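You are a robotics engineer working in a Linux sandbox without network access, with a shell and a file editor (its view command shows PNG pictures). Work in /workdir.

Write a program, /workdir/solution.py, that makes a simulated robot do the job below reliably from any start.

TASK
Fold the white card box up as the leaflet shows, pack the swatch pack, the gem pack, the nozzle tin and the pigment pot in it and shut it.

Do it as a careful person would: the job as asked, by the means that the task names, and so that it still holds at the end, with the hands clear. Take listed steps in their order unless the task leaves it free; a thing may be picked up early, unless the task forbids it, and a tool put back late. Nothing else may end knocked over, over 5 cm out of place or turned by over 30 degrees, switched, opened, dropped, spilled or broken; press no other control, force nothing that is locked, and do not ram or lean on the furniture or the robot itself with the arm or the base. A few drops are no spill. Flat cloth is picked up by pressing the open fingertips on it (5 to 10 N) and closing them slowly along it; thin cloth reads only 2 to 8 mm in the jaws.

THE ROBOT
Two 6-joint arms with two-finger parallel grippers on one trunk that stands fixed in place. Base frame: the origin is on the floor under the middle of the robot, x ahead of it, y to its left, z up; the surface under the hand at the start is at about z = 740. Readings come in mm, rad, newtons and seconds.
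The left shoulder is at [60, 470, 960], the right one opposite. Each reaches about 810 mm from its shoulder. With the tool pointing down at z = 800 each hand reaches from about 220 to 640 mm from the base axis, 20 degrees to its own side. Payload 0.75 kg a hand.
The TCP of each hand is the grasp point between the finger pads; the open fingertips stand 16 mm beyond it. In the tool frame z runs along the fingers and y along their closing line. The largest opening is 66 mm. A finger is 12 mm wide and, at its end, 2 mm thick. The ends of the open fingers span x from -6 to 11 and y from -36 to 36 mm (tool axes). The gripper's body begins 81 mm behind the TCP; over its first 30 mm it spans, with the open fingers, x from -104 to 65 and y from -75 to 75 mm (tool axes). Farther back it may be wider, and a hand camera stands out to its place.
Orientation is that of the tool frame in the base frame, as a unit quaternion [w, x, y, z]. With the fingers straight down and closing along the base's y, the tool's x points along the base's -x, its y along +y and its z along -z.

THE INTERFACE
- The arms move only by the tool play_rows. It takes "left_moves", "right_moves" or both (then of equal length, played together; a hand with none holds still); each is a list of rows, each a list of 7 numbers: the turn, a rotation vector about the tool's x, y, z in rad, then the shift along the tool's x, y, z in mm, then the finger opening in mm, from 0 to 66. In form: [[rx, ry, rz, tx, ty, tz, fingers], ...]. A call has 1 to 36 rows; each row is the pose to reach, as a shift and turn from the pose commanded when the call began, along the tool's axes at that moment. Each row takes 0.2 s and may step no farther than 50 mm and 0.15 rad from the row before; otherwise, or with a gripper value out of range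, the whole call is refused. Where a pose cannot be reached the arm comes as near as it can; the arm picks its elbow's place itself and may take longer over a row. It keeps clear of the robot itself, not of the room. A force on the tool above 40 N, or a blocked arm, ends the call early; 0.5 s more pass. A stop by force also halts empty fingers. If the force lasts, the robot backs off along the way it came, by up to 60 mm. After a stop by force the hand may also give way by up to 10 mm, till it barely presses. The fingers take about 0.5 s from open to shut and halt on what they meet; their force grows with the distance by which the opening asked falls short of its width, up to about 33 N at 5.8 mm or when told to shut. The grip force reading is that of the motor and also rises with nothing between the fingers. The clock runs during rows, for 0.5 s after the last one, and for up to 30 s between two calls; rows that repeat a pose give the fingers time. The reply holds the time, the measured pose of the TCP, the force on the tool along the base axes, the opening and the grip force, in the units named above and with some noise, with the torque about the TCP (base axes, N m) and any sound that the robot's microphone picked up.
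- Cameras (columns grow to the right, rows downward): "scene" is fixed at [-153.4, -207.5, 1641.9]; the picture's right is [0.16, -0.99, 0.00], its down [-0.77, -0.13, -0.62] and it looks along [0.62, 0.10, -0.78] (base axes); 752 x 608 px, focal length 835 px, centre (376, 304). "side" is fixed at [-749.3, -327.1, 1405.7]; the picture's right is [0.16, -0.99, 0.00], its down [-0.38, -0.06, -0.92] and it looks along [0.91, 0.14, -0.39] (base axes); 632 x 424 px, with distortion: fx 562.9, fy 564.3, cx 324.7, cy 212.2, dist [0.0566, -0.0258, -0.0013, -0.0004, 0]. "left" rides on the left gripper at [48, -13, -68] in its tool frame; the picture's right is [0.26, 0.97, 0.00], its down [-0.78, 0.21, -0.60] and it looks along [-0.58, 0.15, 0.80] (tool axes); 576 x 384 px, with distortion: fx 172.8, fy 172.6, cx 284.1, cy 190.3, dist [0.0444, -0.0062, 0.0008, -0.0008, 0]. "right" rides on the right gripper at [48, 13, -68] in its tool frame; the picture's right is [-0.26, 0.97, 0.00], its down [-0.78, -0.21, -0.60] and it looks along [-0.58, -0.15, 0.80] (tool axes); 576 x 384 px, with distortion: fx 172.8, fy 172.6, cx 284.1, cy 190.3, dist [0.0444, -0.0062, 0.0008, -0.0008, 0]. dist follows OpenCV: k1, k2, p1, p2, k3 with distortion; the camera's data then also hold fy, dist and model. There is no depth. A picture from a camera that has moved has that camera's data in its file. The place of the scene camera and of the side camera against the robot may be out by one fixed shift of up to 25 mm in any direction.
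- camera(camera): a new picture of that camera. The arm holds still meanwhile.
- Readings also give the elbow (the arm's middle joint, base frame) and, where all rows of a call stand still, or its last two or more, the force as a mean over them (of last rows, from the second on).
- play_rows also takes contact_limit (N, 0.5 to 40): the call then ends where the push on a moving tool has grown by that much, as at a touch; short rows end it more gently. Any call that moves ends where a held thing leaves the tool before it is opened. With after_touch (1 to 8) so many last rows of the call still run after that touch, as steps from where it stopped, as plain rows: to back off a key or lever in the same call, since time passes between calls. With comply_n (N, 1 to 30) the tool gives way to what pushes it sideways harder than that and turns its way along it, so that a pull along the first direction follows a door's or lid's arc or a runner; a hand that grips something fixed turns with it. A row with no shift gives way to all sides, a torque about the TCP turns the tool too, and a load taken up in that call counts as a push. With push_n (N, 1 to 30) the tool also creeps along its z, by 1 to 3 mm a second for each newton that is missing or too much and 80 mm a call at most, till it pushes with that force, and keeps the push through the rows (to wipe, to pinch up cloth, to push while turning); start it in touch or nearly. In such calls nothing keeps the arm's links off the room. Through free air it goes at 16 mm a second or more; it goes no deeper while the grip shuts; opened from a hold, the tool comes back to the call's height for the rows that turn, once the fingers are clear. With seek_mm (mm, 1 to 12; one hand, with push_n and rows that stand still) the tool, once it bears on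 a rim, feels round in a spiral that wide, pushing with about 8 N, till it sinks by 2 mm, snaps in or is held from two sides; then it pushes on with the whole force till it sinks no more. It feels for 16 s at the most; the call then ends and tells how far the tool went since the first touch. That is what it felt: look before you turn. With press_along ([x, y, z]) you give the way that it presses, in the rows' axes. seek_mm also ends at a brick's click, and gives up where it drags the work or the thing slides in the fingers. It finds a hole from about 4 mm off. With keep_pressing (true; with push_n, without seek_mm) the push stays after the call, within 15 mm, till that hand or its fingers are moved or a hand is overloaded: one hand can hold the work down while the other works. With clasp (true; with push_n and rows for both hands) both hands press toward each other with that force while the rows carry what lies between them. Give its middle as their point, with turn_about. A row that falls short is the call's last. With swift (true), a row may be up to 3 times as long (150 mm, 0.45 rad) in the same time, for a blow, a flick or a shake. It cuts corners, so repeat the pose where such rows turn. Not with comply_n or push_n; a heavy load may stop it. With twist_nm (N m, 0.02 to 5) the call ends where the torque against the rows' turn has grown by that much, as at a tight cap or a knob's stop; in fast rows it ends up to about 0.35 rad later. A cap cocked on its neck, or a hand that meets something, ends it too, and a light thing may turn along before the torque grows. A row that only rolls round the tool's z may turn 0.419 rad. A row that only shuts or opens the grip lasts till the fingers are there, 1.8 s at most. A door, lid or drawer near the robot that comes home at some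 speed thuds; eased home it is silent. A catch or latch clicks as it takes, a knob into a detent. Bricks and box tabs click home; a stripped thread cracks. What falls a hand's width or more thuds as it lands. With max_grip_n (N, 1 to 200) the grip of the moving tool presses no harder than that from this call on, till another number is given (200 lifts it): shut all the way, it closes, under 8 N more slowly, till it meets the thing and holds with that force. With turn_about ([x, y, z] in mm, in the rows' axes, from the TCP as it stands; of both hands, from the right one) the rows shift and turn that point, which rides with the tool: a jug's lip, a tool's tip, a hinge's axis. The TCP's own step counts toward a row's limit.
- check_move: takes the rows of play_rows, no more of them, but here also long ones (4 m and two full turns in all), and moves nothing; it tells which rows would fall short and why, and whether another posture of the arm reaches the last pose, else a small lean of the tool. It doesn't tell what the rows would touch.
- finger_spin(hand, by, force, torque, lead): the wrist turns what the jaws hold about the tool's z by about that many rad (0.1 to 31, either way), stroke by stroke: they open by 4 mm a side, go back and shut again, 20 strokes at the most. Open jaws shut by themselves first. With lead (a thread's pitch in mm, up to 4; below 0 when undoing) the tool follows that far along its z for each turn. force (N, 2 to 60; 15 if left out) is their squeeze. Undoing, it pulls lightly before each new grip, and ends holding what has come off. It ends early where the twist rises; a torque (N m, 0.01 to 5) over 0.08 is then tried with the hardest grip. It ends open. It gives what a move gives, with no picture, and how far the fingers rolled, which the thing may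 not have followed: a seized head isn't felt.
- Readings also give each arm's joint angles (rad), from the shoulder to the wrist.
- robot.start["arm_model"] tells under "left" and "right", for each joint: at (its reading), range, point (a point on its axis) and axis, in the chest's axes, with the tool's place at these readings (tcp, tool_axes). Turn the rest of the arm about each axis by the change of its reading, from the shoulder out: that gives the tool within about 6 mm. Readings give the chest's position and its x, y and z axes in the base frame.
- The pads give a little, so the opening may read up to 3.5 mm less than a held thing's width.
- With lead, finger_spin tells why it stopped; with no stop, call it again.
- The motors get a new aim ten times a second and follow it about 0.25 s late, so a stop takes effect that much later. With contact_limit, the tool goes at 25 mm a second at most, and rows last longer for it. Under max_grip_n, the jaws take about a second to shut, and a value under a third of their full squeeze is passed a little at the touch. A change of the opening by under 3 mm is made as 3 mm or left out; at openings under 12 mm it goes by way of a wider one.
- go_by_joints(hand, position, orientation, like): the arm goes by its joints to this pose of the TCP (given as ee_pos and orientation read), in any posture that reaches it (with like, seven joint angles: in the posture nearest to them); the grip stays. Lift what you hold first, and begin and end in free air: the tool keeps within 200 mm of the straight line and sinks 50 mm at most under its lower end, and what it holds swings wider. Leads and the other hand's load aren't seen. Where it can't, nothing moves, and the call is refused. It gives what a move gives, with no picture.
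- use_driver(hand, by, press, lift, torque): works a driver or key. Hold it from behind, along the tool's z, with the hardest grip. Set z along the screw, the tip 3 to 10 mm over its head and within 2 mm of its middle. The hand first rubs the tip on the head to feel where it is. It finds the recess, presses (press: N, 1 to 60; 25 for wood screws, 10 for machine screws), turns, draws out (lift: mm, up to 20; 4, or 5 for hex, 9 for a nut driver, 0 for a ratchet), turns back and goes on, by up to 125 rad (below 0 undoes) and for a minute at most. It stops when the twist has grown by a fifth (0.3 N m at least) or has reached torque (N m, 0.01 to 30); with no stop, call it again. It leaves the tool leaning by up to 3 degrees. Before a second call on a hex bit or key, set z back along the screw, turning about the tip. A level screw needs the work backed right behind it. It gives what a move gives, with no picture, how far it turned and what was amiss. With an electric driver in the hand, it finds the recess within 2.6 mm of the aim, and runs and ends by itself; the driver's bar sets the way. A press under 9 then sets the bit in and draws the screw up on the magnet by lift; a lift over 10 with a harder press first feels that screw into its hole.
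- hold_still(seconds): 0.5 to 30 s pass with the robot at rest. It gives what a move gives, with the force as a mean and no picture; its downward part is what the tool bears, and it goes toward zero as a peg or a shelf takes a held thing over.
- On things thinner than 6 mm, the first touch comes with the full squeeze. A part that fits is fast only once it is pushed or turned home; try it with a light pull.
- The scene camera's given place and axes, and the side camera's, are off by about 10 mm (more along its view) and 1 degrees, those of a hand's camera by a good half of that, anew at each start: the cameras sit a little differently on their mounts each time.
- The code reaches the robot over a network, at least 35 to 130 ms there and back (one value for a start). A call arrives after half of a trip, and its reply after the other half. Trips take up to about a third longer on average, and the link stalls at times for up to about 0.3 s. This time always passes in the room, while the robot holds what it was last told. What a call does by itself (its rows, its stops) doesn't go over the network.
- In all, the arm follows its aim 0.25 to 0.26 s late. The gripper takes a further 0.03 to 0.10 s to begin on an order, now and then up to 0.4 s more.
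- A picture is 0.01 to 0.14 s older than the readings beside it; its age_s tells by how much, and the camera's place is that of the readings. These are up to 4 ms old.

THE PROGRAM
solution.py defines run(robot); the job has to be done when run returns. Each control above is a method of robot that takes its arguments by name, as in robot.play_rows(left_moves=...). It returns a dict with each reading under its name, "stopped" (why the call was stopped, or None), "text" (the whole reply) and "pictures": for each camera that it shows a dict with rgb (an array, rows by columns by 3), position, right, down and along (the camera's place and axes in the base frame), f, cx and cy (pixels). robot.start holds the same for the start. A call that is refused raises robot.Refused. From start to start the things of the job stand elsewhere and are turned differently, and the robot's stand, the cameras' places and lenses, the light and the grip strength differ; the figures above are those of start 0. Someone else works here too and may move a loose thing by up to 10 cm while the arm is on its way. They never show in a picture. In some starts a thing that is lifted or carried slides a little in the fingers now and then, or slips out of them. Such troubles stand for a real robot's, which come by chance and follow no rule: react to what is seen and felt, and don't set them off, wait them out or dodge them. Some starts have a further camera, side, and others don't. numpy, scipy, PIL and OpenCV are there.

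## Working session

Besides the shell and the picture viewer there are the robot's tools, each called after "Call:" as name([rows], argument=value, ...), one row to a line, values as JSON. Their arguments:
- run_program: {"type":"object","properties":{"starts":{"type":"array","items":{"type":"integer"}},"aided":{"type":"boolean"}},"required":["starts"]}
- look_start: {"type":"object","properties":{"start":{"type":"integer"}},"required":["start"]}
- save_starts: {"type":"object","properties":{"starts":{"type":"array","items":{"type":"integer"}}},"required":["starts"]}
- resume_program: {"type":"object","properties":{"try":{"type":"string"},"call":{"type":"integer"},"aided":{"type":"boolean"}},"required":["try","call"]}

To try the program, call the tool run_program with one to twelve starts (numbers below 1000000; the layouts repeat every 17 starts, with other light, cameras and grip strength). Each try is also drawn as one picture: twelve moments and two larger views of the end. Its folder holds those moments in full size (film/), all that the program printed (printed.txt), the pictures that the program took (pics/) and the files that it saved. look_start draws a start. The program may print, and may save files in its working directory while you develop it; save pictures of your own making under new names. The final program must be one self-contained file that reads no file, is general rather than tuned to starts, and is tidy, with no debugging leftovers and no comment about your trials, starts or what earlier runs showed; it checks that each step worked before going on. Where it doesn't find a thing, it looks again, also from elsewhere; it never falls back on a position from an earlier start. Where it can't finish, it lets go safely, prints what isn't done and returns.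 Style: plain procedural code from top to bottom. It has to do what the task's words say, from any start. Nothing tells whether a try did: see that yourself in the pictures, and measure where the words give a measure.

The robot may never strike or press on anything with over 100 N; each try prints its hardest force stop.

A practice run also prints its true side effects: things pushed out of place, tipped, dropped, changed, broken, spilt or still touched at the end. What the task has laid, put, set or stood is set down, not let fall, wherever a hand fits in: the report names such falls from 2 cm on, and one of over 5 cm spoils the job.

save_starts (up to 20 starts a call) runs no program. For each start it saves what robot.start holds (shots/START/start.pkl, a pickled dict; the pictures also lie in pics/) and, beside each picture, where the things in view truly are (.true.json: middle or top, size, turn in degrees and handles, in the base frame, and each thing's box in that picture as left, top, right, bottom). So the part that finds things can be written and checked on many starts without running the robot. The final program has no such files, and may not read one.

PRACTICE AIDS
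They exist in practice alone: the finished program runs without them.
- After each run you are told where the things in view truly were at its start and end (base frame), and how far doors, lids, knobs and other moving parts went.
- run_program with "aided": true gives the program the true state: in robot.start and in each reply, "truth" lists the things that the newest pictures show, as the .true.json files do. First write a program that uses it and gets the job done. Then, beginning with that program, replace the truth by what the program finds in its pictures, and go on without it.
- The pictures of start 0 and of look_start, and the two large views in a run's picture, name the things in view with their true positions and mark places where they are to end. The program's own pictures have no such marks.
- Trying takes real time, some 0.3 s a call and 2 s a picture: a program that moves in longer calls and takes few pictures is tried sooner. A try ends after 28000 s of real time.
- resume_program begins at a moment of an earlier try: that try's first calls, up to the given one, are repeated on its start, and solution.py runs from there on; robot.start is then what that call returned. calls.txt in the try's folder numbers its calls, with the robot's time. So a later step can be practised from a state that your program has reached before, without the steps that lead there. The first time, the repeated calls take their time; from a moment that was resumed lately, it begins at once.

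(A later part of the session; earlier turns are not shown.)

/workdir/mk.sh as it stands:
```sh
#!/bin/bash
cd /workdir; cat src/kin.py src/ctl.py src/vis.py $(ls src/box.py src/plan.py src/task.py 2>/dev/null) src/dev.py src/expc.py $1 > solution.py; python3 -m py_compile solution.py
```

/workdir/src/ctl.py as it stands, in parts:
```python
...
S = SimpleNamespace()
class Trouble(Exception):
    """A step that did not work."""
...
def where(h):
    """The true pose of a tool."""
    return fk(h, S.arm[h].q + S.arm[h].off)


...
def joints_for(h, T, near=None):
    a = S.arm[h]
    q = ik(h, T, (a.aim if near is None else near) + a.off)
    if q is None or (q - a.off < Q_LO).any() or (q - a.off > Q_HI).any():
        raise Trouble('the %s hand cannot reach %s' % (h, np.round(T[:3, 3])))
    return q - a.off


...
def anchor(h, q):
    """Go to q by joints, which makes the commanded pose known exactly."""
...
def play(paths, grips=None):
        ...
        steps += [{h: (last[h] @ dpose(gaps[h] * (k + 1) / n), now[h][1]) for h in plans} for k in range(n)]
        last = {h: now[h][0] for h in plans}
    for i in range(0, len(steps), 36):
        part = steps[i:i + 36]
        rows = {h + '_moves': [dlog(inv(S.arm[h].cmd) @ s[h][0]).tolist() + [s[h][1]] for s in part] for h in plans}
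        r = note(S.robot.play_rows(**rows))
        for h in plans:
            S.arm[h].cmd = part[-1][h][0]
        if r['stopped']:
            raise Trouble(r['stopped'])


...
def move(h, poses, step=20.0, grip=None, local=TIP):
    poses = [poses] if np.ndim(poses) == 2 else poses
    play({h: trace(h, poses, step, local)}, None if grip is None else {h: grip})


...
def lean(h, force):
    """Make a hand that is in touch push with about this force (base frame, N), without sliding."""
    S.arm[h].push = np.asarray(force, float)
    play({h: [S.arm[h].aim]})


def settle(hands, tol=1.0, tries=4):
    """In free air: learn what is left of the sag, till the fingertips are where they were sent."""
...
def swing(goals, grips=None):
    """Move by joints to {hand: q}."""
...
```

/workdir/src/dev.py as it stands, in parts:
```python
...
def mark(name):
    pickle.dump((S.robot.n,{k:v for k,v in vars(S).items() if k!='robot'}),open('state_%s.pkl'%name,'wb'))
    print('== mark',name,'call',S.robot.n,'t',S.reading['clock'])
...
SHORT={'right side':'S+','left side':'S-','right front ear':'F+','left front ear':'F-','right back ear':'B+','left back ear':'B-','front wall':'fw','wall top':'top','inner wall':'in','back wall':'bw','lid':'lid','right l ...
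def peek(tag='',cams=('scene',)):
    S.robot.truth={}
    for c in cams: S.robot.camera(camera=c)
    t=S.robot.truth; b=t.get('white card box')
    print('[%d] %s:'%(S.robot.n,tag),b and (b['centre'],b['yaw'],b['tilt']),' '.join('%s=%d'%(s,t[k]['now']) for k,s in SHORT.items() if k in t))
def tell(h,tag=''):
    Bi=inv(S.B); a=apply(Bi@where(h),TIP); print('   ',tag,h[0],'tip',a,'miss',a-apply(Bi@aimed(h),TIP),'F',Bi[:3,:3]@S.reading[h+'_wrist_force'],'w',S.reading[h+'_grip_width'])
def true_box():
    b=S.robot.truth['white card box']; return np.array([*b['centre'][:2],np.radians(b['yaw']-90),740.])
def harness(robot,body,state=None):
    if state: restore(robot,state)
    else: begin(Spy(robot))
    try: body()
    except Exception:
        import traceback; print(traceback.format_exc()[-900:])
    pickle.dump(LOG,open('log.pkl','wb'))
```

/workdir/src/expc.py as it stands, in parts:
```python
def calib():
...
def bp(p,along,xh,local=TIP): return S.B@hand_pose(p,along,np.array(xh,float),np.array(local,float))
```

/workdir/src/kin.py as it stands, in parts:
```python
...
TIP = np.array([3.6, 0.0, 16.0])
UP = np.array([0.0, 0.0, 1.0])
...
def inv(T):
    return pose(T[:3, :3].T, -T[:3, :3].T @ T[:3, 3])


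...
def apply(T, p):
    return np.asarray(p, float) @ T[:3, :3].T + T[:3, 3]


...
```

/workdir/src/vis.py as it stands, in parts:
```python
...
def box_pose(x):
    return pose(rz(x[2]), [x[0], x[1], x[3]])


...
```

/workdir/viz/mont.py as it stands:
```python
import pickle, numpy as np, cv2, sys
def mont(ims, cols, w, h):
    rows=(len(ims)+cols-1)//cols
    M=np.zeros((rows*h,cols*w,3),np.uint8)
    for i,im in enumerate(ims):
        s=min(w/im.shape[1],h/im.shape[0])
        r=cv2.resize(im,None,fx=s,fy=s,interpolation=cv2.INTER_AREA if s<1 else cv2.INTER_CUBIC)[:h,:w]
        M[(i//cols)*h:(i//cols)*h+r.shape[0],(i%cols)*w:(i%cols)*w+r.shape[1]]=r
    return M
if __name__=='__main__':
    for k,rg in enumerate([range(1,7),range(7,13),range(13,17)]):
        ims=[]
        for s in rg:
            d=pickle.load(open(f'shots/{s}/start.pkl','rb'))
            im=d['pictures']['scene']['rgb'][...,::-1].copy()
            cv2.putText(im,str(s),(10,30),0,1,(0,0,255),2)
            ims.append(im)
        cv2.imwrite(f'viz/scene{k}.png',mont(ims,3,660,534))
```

```bash
cd /workdir && ls runs viz shots | head -100; cat viz/show.py; cat shots/8/pics/*scene*.true.json | head -c 3500
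```

```text
runs:
002_start1
004_start8
005_start0
005_start2
006_start13
006_start30
006_start8
007_start13
008_start13
009_start13
010_start8

shots:
0
1
10
11
12
13
14
15
16
17
18
19
2
20
21
22
23
24
25
26
27
28
29
3
30
31
32
33
34
4
5
51
6
68
7
8
9

viz:
a.png
an1.py
blank_tex.png
bundle.py
cal.py
cal2.py
common.py
fing.pkl
fing.py
flat.py
half.pkl
leaf5.png
leaf8.png
mont.py
scene0.png
scene1.png
scene2.png
servo.py
show.py
t.py
import sys,glob,cv2; sys.path.insert(0,'/workdir/viz')
from mont import mont
run=sorted(glob.glob('/workdir/runs/*'+sys.argv[1]+'*'))[-1] if sys.argv[1]!='last' else sorted(glob.glob('/workdir/runs/*'))[-1]
cols=int(sys.argv[2]); w=int(sys.argv[3]); ims=[]
for a in sys.argv[4:]:
    a,_,crop=a.partition('@'); fs=sorted(glob.glob(run+'/pics/*'+a.split(':')[0]+'*.png'))
    if ':' in a: fs=eval('fs[%s]'%a.split(':',1)[1]); fs=[fs] if isinstance(fs,str) else fs
    for f in fs:
        im=cv2.imread(f)
        if crop: x0,y0,x1,y1=map(int,crop.split(',')); im=im[y0:y1,x0:x1]
        im=(255*(im/255.)**0.8).astype('uint8'); s=w/im.shape[1]; im=cv2.resize(im,None,fx=s,fy=s,interpolation=cv2.INTER_CUBIC if s>1 else cv2.INTER_AREA)
        cv2.putText(im,f.split('/')[-1][:-4],(4,16),0,.55,(0,0,255),2); ims.append(im)
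cv2.imwrite('/workdir/viz/a.png',mont(ims,cols,w,min(i.shape[0] for i in ims)))
{"time_s": 0.0, "things": [{"name": "white card box", "centre": [451.0, -26.0, 741.0], "size": [173.0, 153.0, 3.0], "yaw": -178.0, "tilt": 0, "foot_top_z": [740.0, 743.0], "box": [250, 311, 417, 417]}, {"name": "swatch pack", "centre": [340.0, 253.0, 750.0], "size": [72.0, 38.0, 20.0], "yaw": -175.0, "tilt": 0, "foot_top_z": [740.0, 760.0], "box": [167, 258, 220, 292]}, {"name": "white card box inside", "top": [451.0, -28.0, 743.0], "size": [146.0, 116.0], "yaw": -178.0}, {"name": "gem pack", "centre": [545.0, 210.0, 750.0], "size": [60.0, 40.0, 20.0], "yaw": -103.0, "tilt": 0, "foot_top_z": [740.0, 760.0], "box": [309, 241, 339, 272]}, {"name": "nozzle tin", "centre": [527.0, 305.0, 750.0], "size": [47.0, 47.0, 20.0], "yaw": 120.0, "tilt": 0, "foot_top_z": [740.0, 760.0], "box": [278, 222, 305, 244]}, {"name": "pigment pot", "centre": [620.0, 288.0, 751.0], "size": [37.0, 37.0, 22.0], "yaw": -149.0, "tilt": 0, "foot_top_z": [740.0, 762.0], "box": [333, 215, 355, 235]}, {"name": "white card box right side", "centre": [338.0, -31.0, 741.0], "moves": "turns", "axis": [-0.04, 1.0, 0.0], "pivot": [365.0, -29.0, 741.0], "now": -0.0, "shut_open": [90.0, 0.0], "box": [214, 349, 295, 433]}, {"name": "white card box right back ear", "centre": [343.0, -133.0, 741.0], "handles": [[348.0, -155.0, 741.0]], "moves": "turns", "axis": [-1.0, -0.04, 0.0], "pivot": [341.0, -104.0, 741.0], "now": 0.0, "shut_open": [90.0, 0.0], "box": [256, 416, 315, 463]}, {"name": "white card box right front ear", "centre": [334.0, 72.0, 741.0], "handles": [[338.0, 95.0, 741.0]], "moves": "turns", "axis": [1.0, 0.04, 0.0], "pivot": [335.0, 43.0, 741.0], "now": -0.0, "shut_open": [90.0, 0.0], "box": [206, 326, 249, 361]}, {"name":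 "white card box back wall", "centre": [456.0, -129.0, 741.0], "moves": "turns", "axis": [-1.0, -0.04, 0.0], "pivot": [455.0, -102.0, 741.0], "now": -0.0, "shut_open": [90.0, 0.0], "box": [296, 370, 440, 447]}, {"name": "white card box front wall", "centre": [447.0, 77.0, 741.0], "moves": "turns", "axis": [1.0, 0.04, 0.0], "pivot": [448.0, 51.0, 741.0], "now": -0.0, "shut_open": [90.0, 0.0], "box": [235, 293, 360, 348]}, {"name": "white card box wall top", "centre": [446.0, 107.0, 741.0], "moves": "turns", "axis": [1.0, 0.04, 0.0], "pivot": [446.0, 104.0, 741.0], "now": -0.0, "shut_open": [90.0, 0.0], "box": [237, 291, 341, 326]}, {"name": "white card box inner wall", "centre": [445.0, 137.0, 741.0], "handles": [[444.0, 155.0, 741.0]], "moves": "turns", "axis": [1.0, 0.04, 0.0], "pivot": [446.0, 110.0, 741.0], "now": -0.0, "shut_open": [90.0, 0.0], "box": [227, 276, 339, 324]}, {"name": "white card box right lid wing", "centre": [358.0, -234.0, 741.0], "handles": [[342.0, -248.0, 741.0]], "moves": "turns", "axis": [-0.04, 1.0, 0.0], "pivot": [378.0, -230.0, 741.0], "now": 0.0, "shut_open": [90.0, 0.0], "box": [305, 448, 378, 540]}, {"name": "white card box left side", "centre": [564.0, -21.0, 741.0], "moves": "turns", "axis": [0.04, -1.0, 0.0], "pivot": [538.0, -22.0, 741.0], "now": -0.0, "shut_open": [90.0, 0.0], "box": [361, 301, 448, 369]}, {"name": "white card box lid", "centre": [460.0, -227.0, 741.0], "moves": "turns", "axis": [-1.0, -0.04, 0.0], "pivot": [457.0, -155.0, 741.0], "now": 0.0, "shut_open": [90.0, 0.0], "box": [319, 396, 510, 539]}]}
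```

View /workdir/shots/8/pics/000_scene.png

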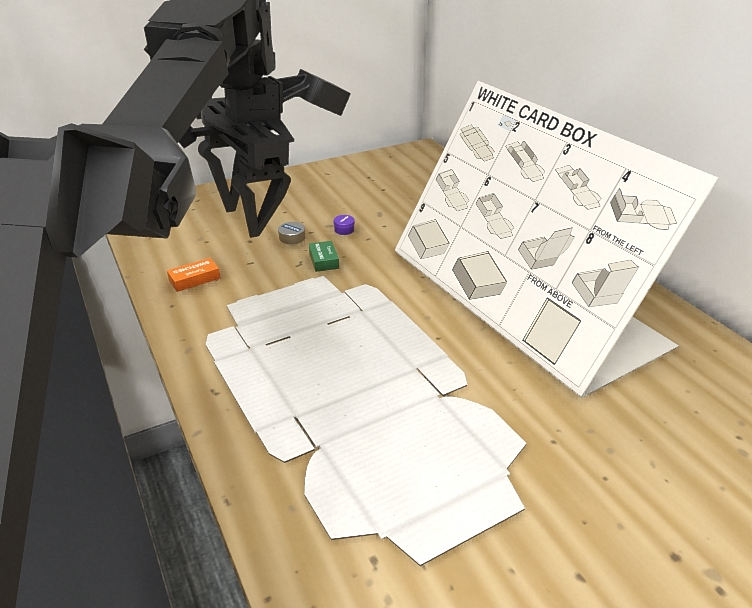

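View /workdir/viz/leaf8.png

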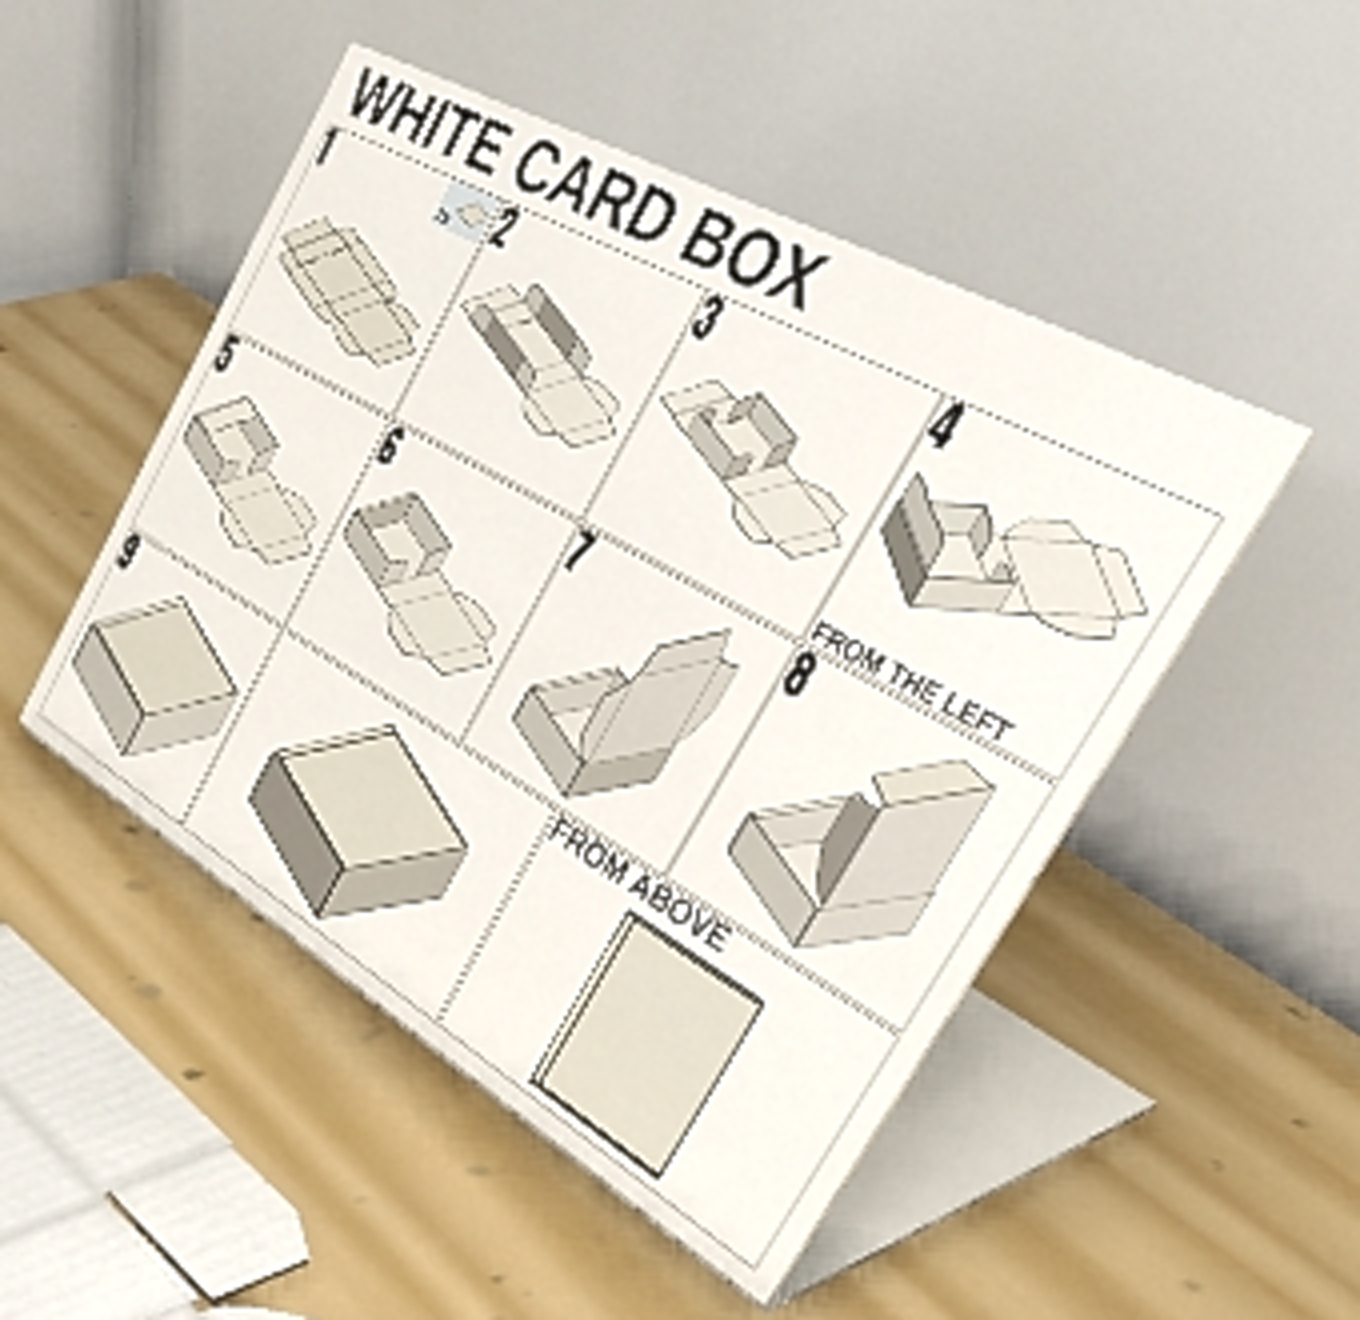

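View /workdir/viz/blank_tex.png

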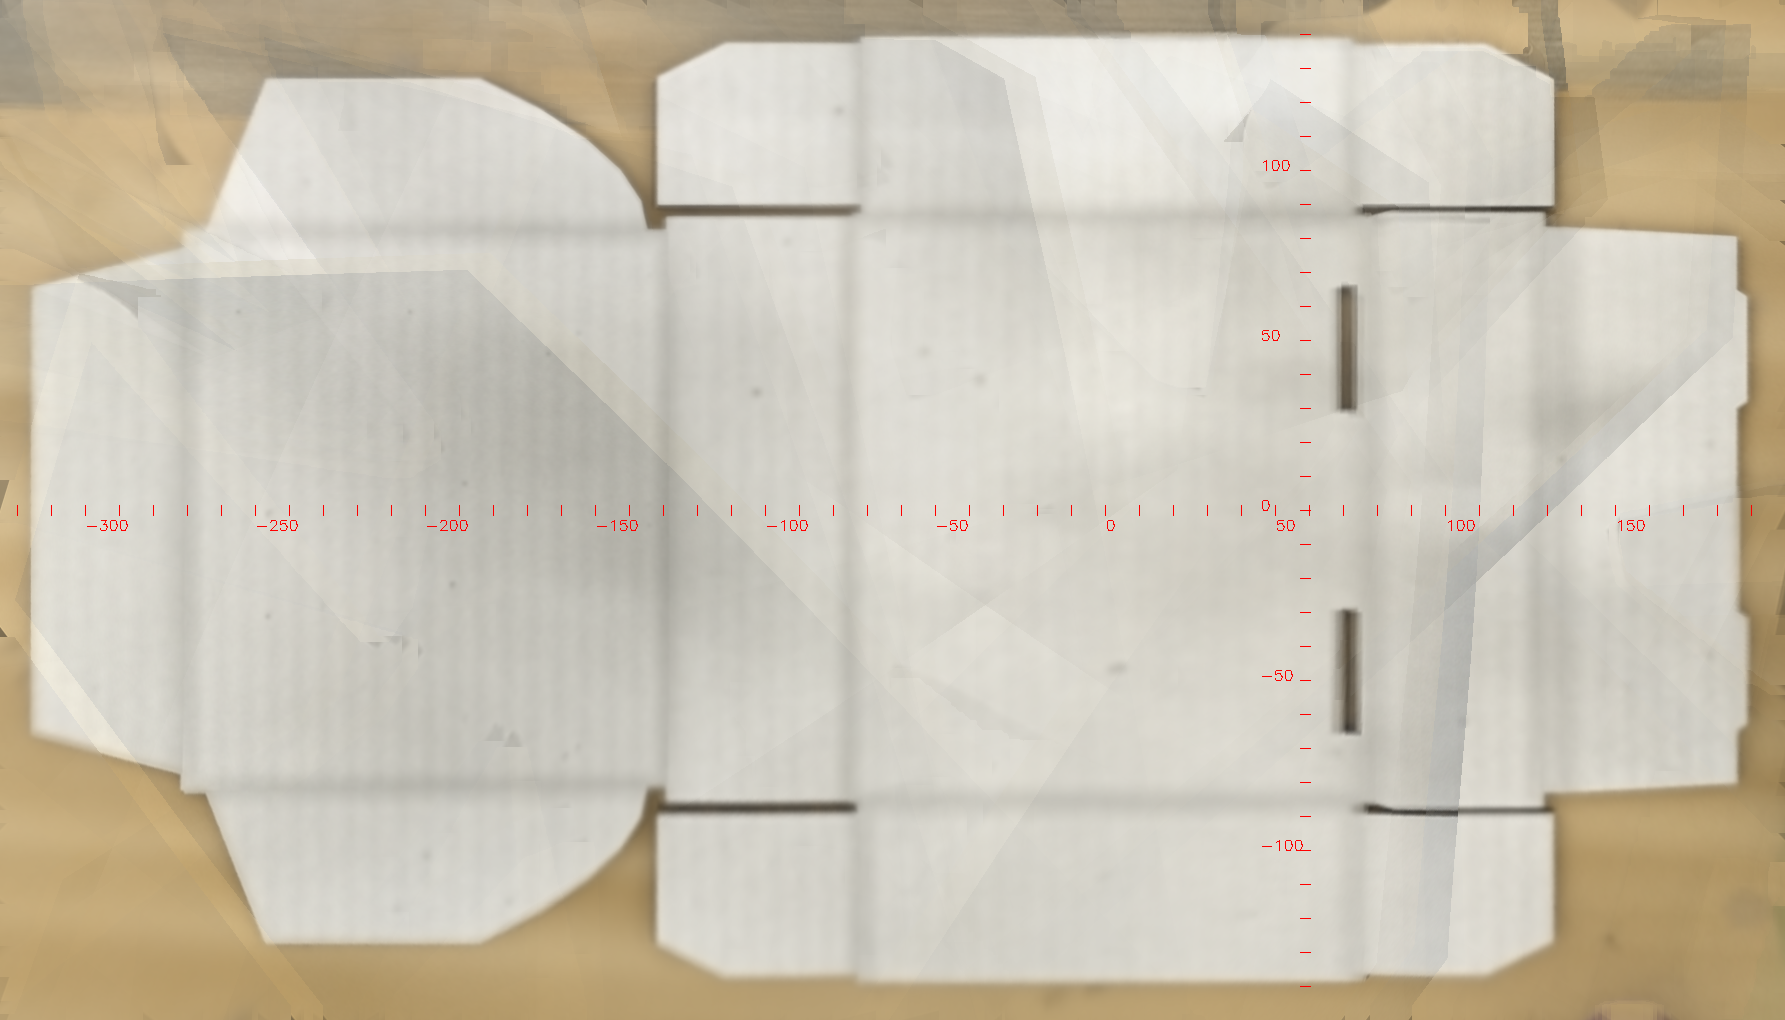

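```bash
cd /workdir && python3 - <<'E'
s=open('src/ctl.py').read()
s=s.replace("""        if r['stopped']:
            raise Trouble(r['stopped'])
""","""        short = [k for k in r if 'out of reach' in k]
        if r['stopped'] or short:
            raise Trouble(r['stopped'] or short[0])
""")
open('src/ctl.py','w').write(s)
E
cat > src/exp6.py <<'E'
def body():
    calib()
    h='left'; A=[-.7,-.35,-1]; X=[0,1,0]
    swing({h:joints_for(h,bp([45,-25,80],A,X))},{h:0})
    move(h,bp([45,-25,13],A,X),10); settle(h)
    move(h,bp([45,-25,2],A,X),3); lean(h,[0,0,-6]); tell(h)
    mark('held')
    h='right'; t=np.radians(20); A=[.3,-np.sin(t),-np.cos(t)]; X=[-1,0,0]
    swing({h:joints_for(h,bp([-30,150,70],A,X))},{h:0})
    move(h,bp([-30,150,10],A,X),10); settle(h); tell(h)
    move(h,bp([-30,150,-1],A,X),3); tell(h)
    mark('down')
    for v in (144,140,137,134):
        move(h,bp([-30,v,-1],A,X),2); tell(h,v)
    peek('pushed',('right','scene'))
    for a in (10,20,35,50,70,90):
        r=47; move(h,bp([-30,86.5+r*np.cos(np.radians(a)),r*np.sin(np.radians(a))],A,X),3); tell(h,a); peek(a,('right',))
    peek('up',('scene','side'))
    mark('up')
def run(robot): harness(robot,body)
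E
./mk.sh src/exp6.py
```

```text
(no output)
```

Call:
run_program(starts=[8], aided=true)

```text
start 8: the program ran to its end; ended at 91 s after 63 calls; force stops 0; side effects: kit box is still touched; picture: runs/011_start8/film.png
truly, at the start (base frame, mm): white card box middle [451.0, -26.0, 741.0], turned -178.0 degrees; swatch pack middle [340.0, 253.0, 750.0], turned -175.0 degrees; white card box inside top [451.0, -28.0, 743.0], turned -178.0 degrees; gem pack middle [545.0, 210.0, 750.0], turned -103.0 degrees; nozzle tin middle [527.0, 305.0, 750.0], turned 120.0 degrees; pigment pot middle [620.0, 288.0, 751.0], turned -149.0 degrees; white card box right side middle [338.0, -31.0, 741.0], turned to -0.0 degrees (shut 90.0, open 0.0); white card box right back ear middle [343.0, -133.0, 741.0], turned to 0.0 degrees (shut 90.0, open 0.0); white card box right front ear middle [334.0, 72.0, 741.0], turned to -0.0 degrees (shut 90.0, open 0.0); white card box back wall middle [456.0, -129.0, 741.0], turned to -0.0 degrees (shut 90.0, open 0.0); white card box front wall middle [447.0, 77.0, 741.0], turned to -0.0 degrees (shut 90.0, open 0.0); white card box wall top middle [446.0, 107.0, 741.0], turned to -0.0 degrees (shut 90.0, open 0.0); white card box inner wall middle [445.0, 137.0, 741.0], turned to -0.0 degrees (shut 90.0, open 0.0); white card box right lid wing middle [358.0, -234.0, 741.0], turned to 0.0 degrees (shut 90.0, open 0.0); white card box left side middle [564.0, -21.0, 741.0], turned to -0.0 degrees (shut 90.0, open 0.0); white card box lid middle [460.0, -227.0, 741.0], turned to 0.0 degrees (shut 90.0, open 0.0)
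truly, at the end (base frame, mm): white card box middle [455.0, -26.0, 741.0], turned -177.0 degrees; swatch pack middle [340.0, 253.0, 750.0], turned -175.0 degrees; white card box inside top [455.0, -28.0, 743.0], turned -177.0 degrees; gem pack middle [545.0, 210.0, 750.0], turned -103.0 degrees; nozzle tin middle [527.0, 305.0, 750.0], turned 120.0 degrees; pigment pot middle [620.0, 288.0, 751.0], turned -149.0 degrees; white card box front wall middle [449.0, 77.0, 742.0], turned to 0.0 degrees (shut 90.0, open 0.0); white card box right side middle [342.0, -33.0, 742.0], turned to 0.2 degrees (shut 90.0, open 0.0); white card box wall top middle [447.0, 107.0, 742.0], turned to -0.0 degrees (shut 90.0, open 0.0); white card box right back ear middle [347.0, -135.0, 742.0], turned to 0.0 degrees (shut 90.0, open 0.0); white card box left front ear middle [562.0, 82.0, 742.0], turned to 0.0 degrees (shut 90.0, open 0.0); white card box left side middle [568.0, -20.0, 742.0], turned to 0.0 degrees (shut 90.0, open 0.0); white card box inner wall middle [446.0, 136.0, 742.0], turned to -0.0 degrees (shut 90.0, open 0.0); white card box back wall middle [460.0, -130.0, 741.0], turned to 0.0 degrees (shut 90.0, open 0.0); white card box right front ear middle [336.0, 70.0, 742.0], turned to 0.0 degrees (shut 90.0, open 0.0); white card box left back ear middle [573.0, -123.0, 742.0], turned to 0.0 degrees (shut 90.0, open 0.0)
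truly, parts that move: white card box right side turns from 90 (shut) to 0 (open) degrees: -0 at the start, -0 to 0.2 on the way, 0.2 at the end; white card box right back ear turns from 90 (shut) to 0 (open) degrees: 0 at the start, 0 to 0 on the way, 0 at the end; white card box right front ear turns from 90 (shut) to 0 (open) degrees: -0 at the start, -0 to -0 on the way, 0 at the end; white card box back wall turns from 90 (shut) to 0 (open) degrees: -0 at the start, -0 to -0 on the way, 0 at the end; white card box front wall turns from 90 (shut) to 0 (open) degrees: -0 at the start, -0 to -0 on the way, 0 at the end; white card box wall top turns from 90 (shut) to 0 (open) degrees: -0 at the start, -0 to -0 on the way, -0 at the end; white card box inner wall turns from 90 (shut) to 0 (open) degrees: -0 at the start, -0 to -0 on the way, -0 at the end; white card box right lid wing turns from 90 (shut) to 0 (open) degrees: 0 at the start, 0 to 0 on the way, 0 at the end
[0.7 0.8 0.6 0.9 0.6 1.9 0.8 0.9 0.5 1.9 0.5 1. ]
[ 447.6  -28.8 -268.3  740.8] [ 451.  -26. -268.  740.]
== mark cal call 28 t 57.1
     l tip [ 44.1 -28.    4.7] miss [-0.9 -3.   2.7] F [3.3 3.8 9.1] w 0.0
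== mark held call 36 t 67.7
     r tip [-30.5 149.6  10.4] miss [-0.5 -0.4  0.4] F [-3.1  1.3  1.5] w 0.0
     r tip [-30.9 147.1   2.1] miss [-0.9 -2.9  3.1] F [-7.8  5.2  9.2] w 0.0
== mark down call 43 t 77.2
    144 r tip [-30.  145.8   1.9] miss [-0.   1.8  2.9] F [-8.6  9.6 13. ] w 0.0
    140 r tip [-28.8 143.3   2. ] miss [1.2 3.3 3. ] F [-6.3  8.3 10.2] w 0.0
    137 r tip [-27.9 140.8   2. ] miss [2.1 3.8 3. ] F [-6.2  9.5  9.8] w 0.0
    134 r tip [-27.6 139.6   2. ] miss [2.4 5.6 3. ] F [-7.7  9.9 11.9] w 0.0
[49] pushed: ([452.0, -26.0, 741.0], -178.0, 0) S+=0 S-=0 F+=0 F-=0 B+=0 B-=0 fw=0 top=0 in=0 bw=0
    10 r tip [-30.9 133.    6.6] miss [-0.9  0.2 -1.5] F [ 0.4  1.  -3. ] w 0.0
[51] 10: ([455.0, -26.0, 741.0], -177.0, 0) S+=0 S-=0 F+=0 F-=0 B+=0 B-=0 fw=0 top=0 in=0 bw=0
    20 r tip [-32.1 129.9  14.6] miss [-2.1 -0.8 -1.4] F [-0.6  0.  -3.2] w 0.0
[53] 20: ([455.0, -26.0, 741.0], -177.0, 0) S+=0 S-=0 F+=0 F-=0 B+=0 B-=0 fw=0 top=0 in=0 bw=0
    35 r tip [-30.6 125.1  25.6] miss [-0.6  0.1 -1.4] F [-0.7  0.  -3. ] w 0.0
[55] 35: ([455.0, -26.0, 741.0], -177.0, 0) S+=0 S-=0 F+=0 F-=0 B+=0 B-=0 fw=0 top=0 in=0 bw=0
    50 r tip [-30.8 116.9  34.7] miss [-0.8  0.2 -1.3] F [-0.1  0.7 -2.9] w 0.0
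[57] 50: ([455.0, -26.0, 741.0], -177.0, 0) S+=0 S-=0 F+=0 F-=0 B+=0 B-=0 fw=0 top=0 in=0 bw=0
    70 r tip [-30.5 101.4  44.5] miss [-0.5 -1.2  0.3] F [-0.9  0.1 -3.3] w 0.0
[59] 70: ([455.0, -26.0, 741.0], -177.0, 0) S+=0 S-=0 F+=0 F-=0 B+=0 B-=0 fw=0 top=0 in=0 bw=0
    90 r tip [-30.3  86.4  47.1] miss [-0.3 -0.1  0.1] F [-2.6  3.6  1.9] w 0.0
[61] 90: ([455.0, -26.0, 741.0], -177.0, 0) S+=0 S-=0 F+=0 F-=0 B+=0 B-=0 fw=0 top=0 in=0 bw=0
[63] up: ([455.0, -26.0, 741.0], -177.0, 0) S+=0 S-=0 F+=0 F-=0 B+=0 B-=0 fw=0 top=0 in=0 bw=0
== mark up call 63 t 91.2
```

```bash
cd /workdir && cat > src/exp7.py <<'E'
def rebox():
    peek('',('right',))
    b=true_box(); S.B=box_pose(S.places[0]+(b-S.true0)*[1,1,1,0])
def body():
    S.true0=np.array([451,-26,np.radians(-268),740.])
    h='right'
    lean('left',[0,0,-12]); tell('left')
    for tilt,grip,side in ((35,0,0),(25,40,0),(5,40,0)):
        t=np.radians(tilt); A=[side,-np.sin(t),-np.cos(t)]; X=[-1,0,0]
        T=bp([0,0,0],A,X); sy=np.sign((inv(S.B)@T)[1,1]); L=TIP+[0,sy*grip/2,0]
        print('tilt',tilt,grip)
        swing({h:joints_for(h,bp([-10,150,50],A,X,L))},{h:grip})
        move(h,bp([-10,147,8],A,X,L),10); settle(h)
        def tl(tag): 
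            Bi=inv(S.B); a=apply(Bi@where(h),L); print('   ',tag,a,Bi[:3,:3]@S.reading[h+'_wrist_force'],'L',apply(Bi@where('left'),TIP))
        move(h,bp([-10,147,0.5],A,X,L),2); tl('down')
        move(h,bp([-10,138,0.5],A,X,L),2); tl('in')
        move(h,bp([-10,132,0.5],A,X,L),2); tl('in')
        for z in (3,6,10):
            move(h,bp([-10,131,z],A,X,L),1); tl(z); peek(z,('right',))
        move(h,bp([-10,160,15],A,X,L),5)
        rebox()
def run(robot): harness(robot,body,'/workdir/runs/011_start8/state_held.pkl')
E
./mk.sh src/exp7.py
```

```text
(no output)
```

Call:
resume_program(try="011_start8", call=36, aided=true)

```text
start 8: the program ran to its end; ended at 72 s after 2 calls; force stops 0; side effects: kit box is still touched; picture: runs/012_start8/film.png
truly, at the start (base frame, mm): white card box middle [451.0, -26.0, 741.0], turned -178.0 degrees; swatch pack middle [340.0, 253.0, 750.0], turned -175.0 degrees; white card box inside top [451.0, -28.0, 743.0], turned -178.0 degrees; gem pack middle [545.0, 210.0, 750.0], turned -103.0 degrees; nozzle tin middle [527.0, 305.0, 750.0], turned 120.0 degrees; pigment pot middle [620.0, 288.0, 751.0], turned -149.0 degrees; white card box right side middle [338.0, -31.0, 741.0], turned to -0.0 degrees (shut 90.0, open 0.0); white card box right back ear middle [343.0, -133.0, 741.0], turned to 0.0 degrees (shut 90.0, open 0.0); white card box right front ear middle [334.0, 72.0, 741.0], turned to -0.0 degrees (shut 90.0, open 0.0); white card box back wall middle [456.0, -129.0, 741.0], turned to -0.0 degrees (shut 90.0, open 0.0); white card box front wall middle [447.0, 77.0, 741.0], turned to -0.0 degrees (shut 90.0, open 0.0); white card box wall top middle [446.0, 107.0,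 741.0], turned to -0.0 degrees (shut 90.0, open 0.0); white card box inner wall middle [445.0, 137.0, 741.0], turned to -0.0 degrees (shut 90.0, open 0.0); white card box right lid wing middle [358.0, -234.0, 741.0], turned to 0.0 degrees (shut 90.0, open 0.0); white card box left side middle [564.0, -21.0, 741.0], turned to -0.0 degrees (shut 90.0, open 0.0); white card box lid middle [460.0, -227.0, 741.0], turned to 0.0 degrees (shut 90.0, open 0.0)
truly, at the end (base frame, mm): white card box middle [452.0, -26.0, 741.0], turned -178.0 degrees; swatch pack middle [340.0, 253.0, 750.0], turned -175.0 degrees; white card box inside top [452.0, -28.0, 743.0], turned -178.0 degrees; gem pack middle [545.0, 210.0, 750.0], turned -103.0 degrees; nozzle tin middle [527.0, 305.0, 750.0], turned 120.0 degrees; pigment pot middle [620.0, 288.0, 751.0], turned -149.0 degrees; white card box front wall middle [448.0, 77.0, 742.0], turned to 0.0 degrees (shut 90.0, open 0.0); white card box right side middle [339.0, -31.0, 742.0], turned to 0.0 degrees (shut 90.0, open 0.0); white card box wall top middle [446.0, 107.0, 742.0], turned to -0.0 degrees (shut 90.0, open 0.0); white card box left front ear middle [561.0, 81.0, 742.0], turned to 0.0 degrees (shut 90.0, open 0.0); white card box left side middle [565.0, -22.0, 742.0], turned to 0.0 degrees (shut 90.0, open 0.0); white card box inner wall middle [445.0, 136.0, 742.0], turned to -0.0 degrees (shut 90.0, open 0.0); white card box right back ear middle [343.0, -133.0, 742.0], turned to 0.0 degrees (shut 90.0, open 0.0); white card box right front ear middle [335.0, 72.0, 742.0], turned to 0.0 degrees (shut 90.0, open 0.0); white card box back wall middle [456.0, -129.0, 741.0], turned to 0.0 degrees (shut 90.0, open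 0.0); white card box left back ear middle [569.0, -124.0, 742.0], turned to 0.0 degrees (shut 90.0, open 0.0)
truly, parts that move: white card box right side turns from 90 (shut) to 0 (open) degrees: -0 at the start, -0 to -0 on the way, 0 at the end; white card box right back ear turns from 90 (shut) to 0 (open) degrees: 0 at the start, 0 to 0 on the way, 0 at the end; white card box right front ear turns from 90 (shut) to 0 (open) degrees: -0 at the start, -0 to -0 on the way, 0 at the end; white card box back wall turns from 90 (shut) to 0 (open) degrees: -0 at the start, -0 to -0 on the way, 0 at the end; white card box front wall turns from 90 (shut) to 0 (open) degrees: -0 at the start, -0 to -0 on the way, 0 at the end; white card box wall top turns from 90 (shut) to 0 (open) degrees: -0 at the start, -0 to -0 on the way, -0 at the end; white card box inner wall turns from 90 (shut) to 0 (open) degrees: -0 at the start, -0 to -0 on the way, -0 at the end; white card box right lid wing turns from 90 (shut) to 0 (open) degrees: 0 at the start, 0 to 0 on the way, 0 at the end
     l tip [ 43.9 -28.3   4.5] miss [-1.1 -3.3  2.5] F [ 5.9  7.  17.4] w 0.0
tilt 35 0
Traceback (most recent call last):
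  File "solution.py", line 512, in harness
    try: body()
         ~~~~^^
  File "solution.py", line 546, in body
    swing({h:joints_for(h,bp([-10,150,50],A,X,L))},{h:grip})
    ~~~~~^^^^^^^^^^^^^^^^^^^^^^^^^^^^^^^^^^^^^^^^^^^^^^^^^^^
  File "solution.py", line 289, in swing
    play({h: [S.arm[h].aim + (q - S.arm[h].aim) * (i + 1) / n for i in range(n)] for h, q in goals.items()}, grips)
    ~~~~^^^^^^^^^^^^^^^^^^^^^^^^^^^^^^^^^^^^^^^^^^^^^^^^^^^^^^^^^^^^^^^^^^^^^^^^^^^^^^^^^^^^^^^^^^^^^^^^^^^^^^^^^^^
  File "solution.py", line 233, in play
    raise Trouble(r['stopped'] or short[0])
<run_path>.Trouble: right hand out of reach, approached as far as the arm can
```

```bash
cd /workdir && cat > src/exp7.py <<'E'
def rebox():
    peek('',('scene',))
    b=true_box(); S.B=box_pose(S.places[0]+(b-S.true0)*[1,1,1,0])
def body():
    S.true0=np.array([451,-26,np.radians(-268),740.])
    h='right'
    lean('left',[0,0,-12]); tell('left')
    for tilt,grip,side in ((0,40,0),(20,40,0),(45,0,0),(45,40,0),(20,0,0)):
      try:
        t=np.radians(tilt); A=[np.sin(t),side,-np.cos(t)]; X=[0,1,0]
        T=bp([0,0,0],A,X); sy=-np.sign((inv(S.B)@T)[0,1]); L=TIP+[0,sy*grip/2,0]
        print('tilt',tilt,grip)
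        swing({h:joints_for(h,bp([-328,0,50],A,X,L))},{h:grip})
        move(h,bp([-326,0,8],A,X,L),10); settle(h)
        def tl(tag): 
            Bi=inv(S.B); a=apply(Bi@where(h),L); print('   ',tag,a,Bi[:3,:3]@S.reading[h+'_wrist_force'],'L',apply(Bi@where('left'),TIP))
        move(h,bp([-326,0,0.5],A,X,L),2); tl('down')
        move(h,bp([-310,0,0.5],A,X,L),2); tl('in')
        for z in (4,10):
            move(h,bp([-309,0,z],A,X,L),1); tl(z); peek(z,('right',))
        move(h,bp([-340,0,15],A,X,L),5)
        rebox()
      except Trouble as e: print(e); anchor(h,joints_for(h,bp([-328,0,100],-UP,X)))
def run(robot): harness(robot,body,'/workdir/runs/011_start8/state_held.pkl')
E
./mk.sh src/exp7.py
```

```text
(no output)
```

Call:
resume_program(try="011_start8", call=36, aided=true)

```text
start 8: the program ran to its end; ended at 134 s after 58 calls; force stops 0; side effects: kit box is still touched; picture: runs/013_start8/film.png
truly, at the start (base frame, mm): white card box middle [451.0, -26.0, 741.0], turned -178.0 degrees; swatch pack middle [340.0, 253.0, 750.0], turned -175.0 degrees; white card box inside top [451.0, -28.0, 743.0], turned -178.0 degrees; gem pack middle [545.0, 210.0, 750.0], turned -103.0 degrees; nozzle tin middle [527.0, 305.0, 750.0], turned 120.0 degrees; pigment pot middle [620.0, 288.0, 751.0], turned -149.0 degrees; white card box right side middle [338.0, -31.0, 741.0], turned to -0.0 degrees (shut 90.0, open 0.0); white card box right back ear middle [343.0, -133.0, 741.0], turned to 0.0 degrees (shut 90.0, open 0.0); white card box right front ear middle [334.0, 72.0, 741.0], turned to -0.0 degrees (shut 90.0, open 0.0); white card box back wall middle [456.0, -129.0, 741.0], turned to -0.0 degrees (shut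 90.0, open 0.0); white card box front wall middle [447.0, 77.0, 741.0], turned to -0.0 degrees (shut 90.0, open 0.0); white card box wall top middle [446.0, 107.0, 741.0], turned to -0.0 degrees (shut 90.0, open 0.0); white card box inner wall middle [445.0, 137.0, 741.0], turned to -0.0 degrees (shut 90.0, open 0.0); white card box right lid wing middle [358.0, -234.0, 741.0], turned to 0.0 degrees (shut 90.0, open 0.0); white card box left side middle [564.0, -21.0, 741.0], turned to -0.0 degrees (shut 90.0, open 0.0); white card box lid middle [460.0, -227.0, 741.0], turned to 0.0 degrees (shut 90.0, open 0.0)
truly, at the end (base frame, mm): white card box middle [454.0, -27.0, 741.0], turned -177.0 degrees; swatch pack middle [340.0, 253.0, 750.0], turned -175.0 degrees; white card box inside top [454.0, -28.0, 743.0], turned -177.0 degrees; gem pack middle [545.0, 210.0, 750.0], turned -103.0 degrees; nozzle tin middle [527.0, 305.0, 750.0], turned 120.0 degrees; pigment pot middle [620.0, 288.0, 751.0], turned -149.0 degrees; white card box lid flap middle [467.0, -321.0, 742.0], turned to -0.0 degrees (shut 90.0, open 0.0); white card box front wall middle [449.0, 76.0, 742.0], turned to 0.0 degrees (shut 90.0, open 0.0); white card box wall top middle [447.0, 106.0, 742.0], turned to -0.0 degrees (shut 90.0, open 0.0); white card box left front ear middle [562.0, 81.0, 742.0], turned to 0.0 degrees (shut 90.0, open 0.0); white card box left side middle [567.0, -21.0, 742.0], turned to 0.0 degrees (shut 90.0, open 0.0); white card box inner wall middle [446.0, 136.0, 742.0], turned to -0.0 degrees (shut 90.0, open 0.0); white card box lid middle [463.0, -228.0, 742.0], turned to 0.0 degrees (shut 90.0, open 0.0); white card box right front ear middle [336.0,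 70.0, 742.0], turned to 0.0 degrees (shut 90.0, open 0.0); white card box right side middle [341.0, -32.0, 742.0], turned to 0.0 degrees (shut 90.0, open 0.0); white card box back wall middle [458.0, -130.0, 741.0], turned to 0.0 degrees (shut 90.0, open 0.0)
truly, parts that move: white card box right side turns from 90 (shut) to 0 (open) degrees: -0 at the start, -0 to -0 on the way, 0 at the end; white card box right back ear turns from 90 (shut) to 0 (open) degrees: 0 at the start, 0 to 0 on the way, 0 at the end; white card box right front ear turns from 90 (shut) to 0 (open) degrees: -0 at the start, -0 to -0 on the way, 0 at the end; white card box back wall turns from 90 (shut) to 0 (open) degrees: -0 at the start, -0 to -0 on the way, 0 at the end; white card box front wall turns from 90 (shut) to 0 (open) degrees: -0 at the start, -0 to -0 on the way, 0 at the end; white card box wall top turns from 90 (shut) to 0 (open) degrees: -0 at the start, -0 to -0 on the way, -0 at the end; white card box inner wall turns from 90 (shut) to 0 (open) degrees: -0 at the start, -0 to -0 on the way, -0 at the end; white card box right lid wing turns from 90 (shut) to 0 (open) degrees: 0 at the start, 0 to 0 on the way, 0 at the end
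 ([452.0, -26.0, 741.0], -177.0, 0) S-=0 F+=0 F-=0 fw=0 top=0 in=0 lid=0 W+=0 W-=0 flap=0
[47] : ([452.0, -27.0, 741.0], -177.0, 0) S+=0 S-=0 F+=0 F-=0 fw=0 top=0 in=0 lid=0 W-=0 flap=0
tilt 20 40
    down [-325.3    1.     1.9] [-1.6  3.6  6.8] L [ 44.1 -29.1   4.6]
    in [-315.9   -1.6    2. ] [-6.8  8.   6. ] L [ 44.  -29.3   4.6]
    4 [-315.7   -2.     2.8] [-6.3  1.1 -4.4] L [ 44.  -29.3   4.6]
[53] 4: ([453.0, -27.0, 741.0], -177.0, 0) S-=0 F+=0 F-=0 fw=0 top=0 in=0 lid=0 W+=0 W-=0 flap=0
    10 [-315.7   -2.7    8.8] [-5.4 -2.5 -3.2] L [ 44.1 -29.4   4.6]
[55] 10: ([453.0, -27.0, 741.0], -177.0, 0) S-=0 F+=0 F-=0 fw=0 top=0 in=0 lid=1 W+=0 W-=0 flap=0
[57] : ([453.0, -27.0, 741.0], -177.0, 0) S+=0 S-=0 F+=0 F-=0 fw=0 top=0 in=0 lid=0 W-=0 flap=0
tilt 45 0
    down [-327.6   -1.9    2. ] [0.6 2.9 3.8] L [ 44.  -28.6   4.6]
    in [-317.4   -2.1    2.2] [-6.3 -3.1 -0.6] L [ 44.  -28.6   4.6]
    4 [-317.2   -0.8    3.4] [-7.1 -2.2 -3.1] L [ 44.  -28.6   4.6]
[66] 4: ([453.0, -27.0, 741.0], -177.0, 0) S+=0 S-=0 F+=0 F-=0 fw=0 top=0 in=0 lid=0 W-=0 flap=0
    10 [-309.4    0.4    9.4] [-0.6 -3.1 -4.6] L [ 43.9 -28.6   4.6]
[68] 10: ([453.0, -27.0, 741.0], -177.0, 0) S+=0 S-=0 F+=0 F-=0 fw=0 top=0 in=0 lid=0 W-=0 flap=0
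[70] : ([453.0, -27.0, 741.0], -177.0, 0) S+=0 S-=0 F+=0 F-=0 fw=0 top=0 in=0 bw=0 lid=0 flap=0
tilt 45 40
    down [-326.1   -2.2    2.5] [-4.2  7.2  9.6] L [ 43.8 -28.7   4.3]
    in [-316.2   -2.7    3. ] [-6.4 -2.6 -0.3] L [ 43.8 -28.7   4.3]
    4 [-316.3   -1.6    3.2] [-6.3 -4.3 -2.7] L [ 43.8 -28.7   4.3]
[77] 4: ([453.0, -27.0, 741.0], -177.0, 0) S+=0 S-=0 F+=0 F-=0 fw=0 top=0 in=0 lid=0 W-=0 flap=0
    10 [-315.8   -1.5    7.7] [-7.3 -3.9 -4.4] L [ 43.8 -28.7   4.3]
[79] 10: ([453.0, -27.0, 741.0], -177.0, 0) S+=0 S-=0 F+=0 F-=0 fw=0 top=0 in=0 lid=0 W-=0 flap=0
[81] : ([453.0, -27.0, 741.0], -177.0, 0) S+=0 S-=0 F+=0 F-=0 fw=0 top=0 in=0 bw=0 lid=0 flap=0
tilt 20 0
    down [-324.6    1.3    1.5] [-1.7  9.7  8. ] L [ 43.7 -28.9   4.4]
    in [-320.4   -1.8    1.2] [-10.1   6.7  14. ] L [ 43.7 -29.    4.3]
    4 [-317.8   -2.2    2.1] [-6.1 -0.2 -3.5] L [ 43.8 -28.9   4.3]
[90] 4: ([453.0, -27.0, 741.0], -177.0, 0) S+=0 S-=0 F+=0 F-=0 fw=0 top=0 in=0 lid=0 W-=0 flap=0
    10 [-317.4   -2.9    8.5] [-6.8 -3.3 -3.7] L [ 43.9 -29.    4.3]
[92] 10: ([454.0, -27.0, 741.0], -177.0, 0) S+=0 S-=0 F+=0 F-=0 fw=0 top=0 in=0 lid=1 W-=0 flap=0
[94] : ([454.0, -27.0, 741.0], -177.0, 0) S+=0 S-=0 F+=0 F-=0 fw=0 top=0 in=0 bw=0 lid=0 flap=0
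```

```bash
cd /workdir && cat > src/exp7.py <<'E'
def ang(*names):
    S.robot.truth={}; S.robot.camera(camera='right'); t=S.robot.truth
    return ' '.join('%s=%.1f'%(s,t[k]['now']) for k,s in SHORT.items() if k in t and s in names)
def body():
    h='right'
    lean('left',[0,0,-12]); tell('left')
    tilt,grip=20,50
    t=np.radians(tilt); A=[0,-np.sin(t),-np.cos(t)]; X=[-1,0,0]
    T=bp([0,0,0],A,X); sy=np.sign((inv(S.B)@T)[1,1]); L=TIP+[0,sy*grip/2,0]
    def tl(tag): 
        Bi=inv(S.B); a=apply(Bi@where(h),L); print('   ',tag,a,Bi[:3,:3]@S.reading[h+'_wrist_force'],'L',apply(Bi@where('left'),TIP),ang('S+','F+','B+'))
    swing({h:joints_for(h,bp([-20,150,50],A,X,L))},{h:grip})
    move(h,bp([-20,148,8],A,X,L),10); settle(h)
    move(h,bp([-20,148,0.5],A,X,L),2); tl('down')
    move(h,bp([-20,130,0.5],A,X,L),2); tl('in')
    for v,z in ((130,4),(129,8),(127,12),(124,16),(118,22),(108,26),(98,28),(89,30)):
        move(h,bp([-20,v,z],A,X,L),1.5); tl((v,z))
    move(h,bp([-20,145,30],A,X,L),5); tl('back')
    mark('up')
    S.robot.hold_still(seconds=10); tl('later')
    peek('',('scene',))
def run(robot): harness(robot,body,'/workdir/runs/011_start8/state_held.pkl')
E
./mk.sh src/exp7.py
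```

```text
(no output)
```

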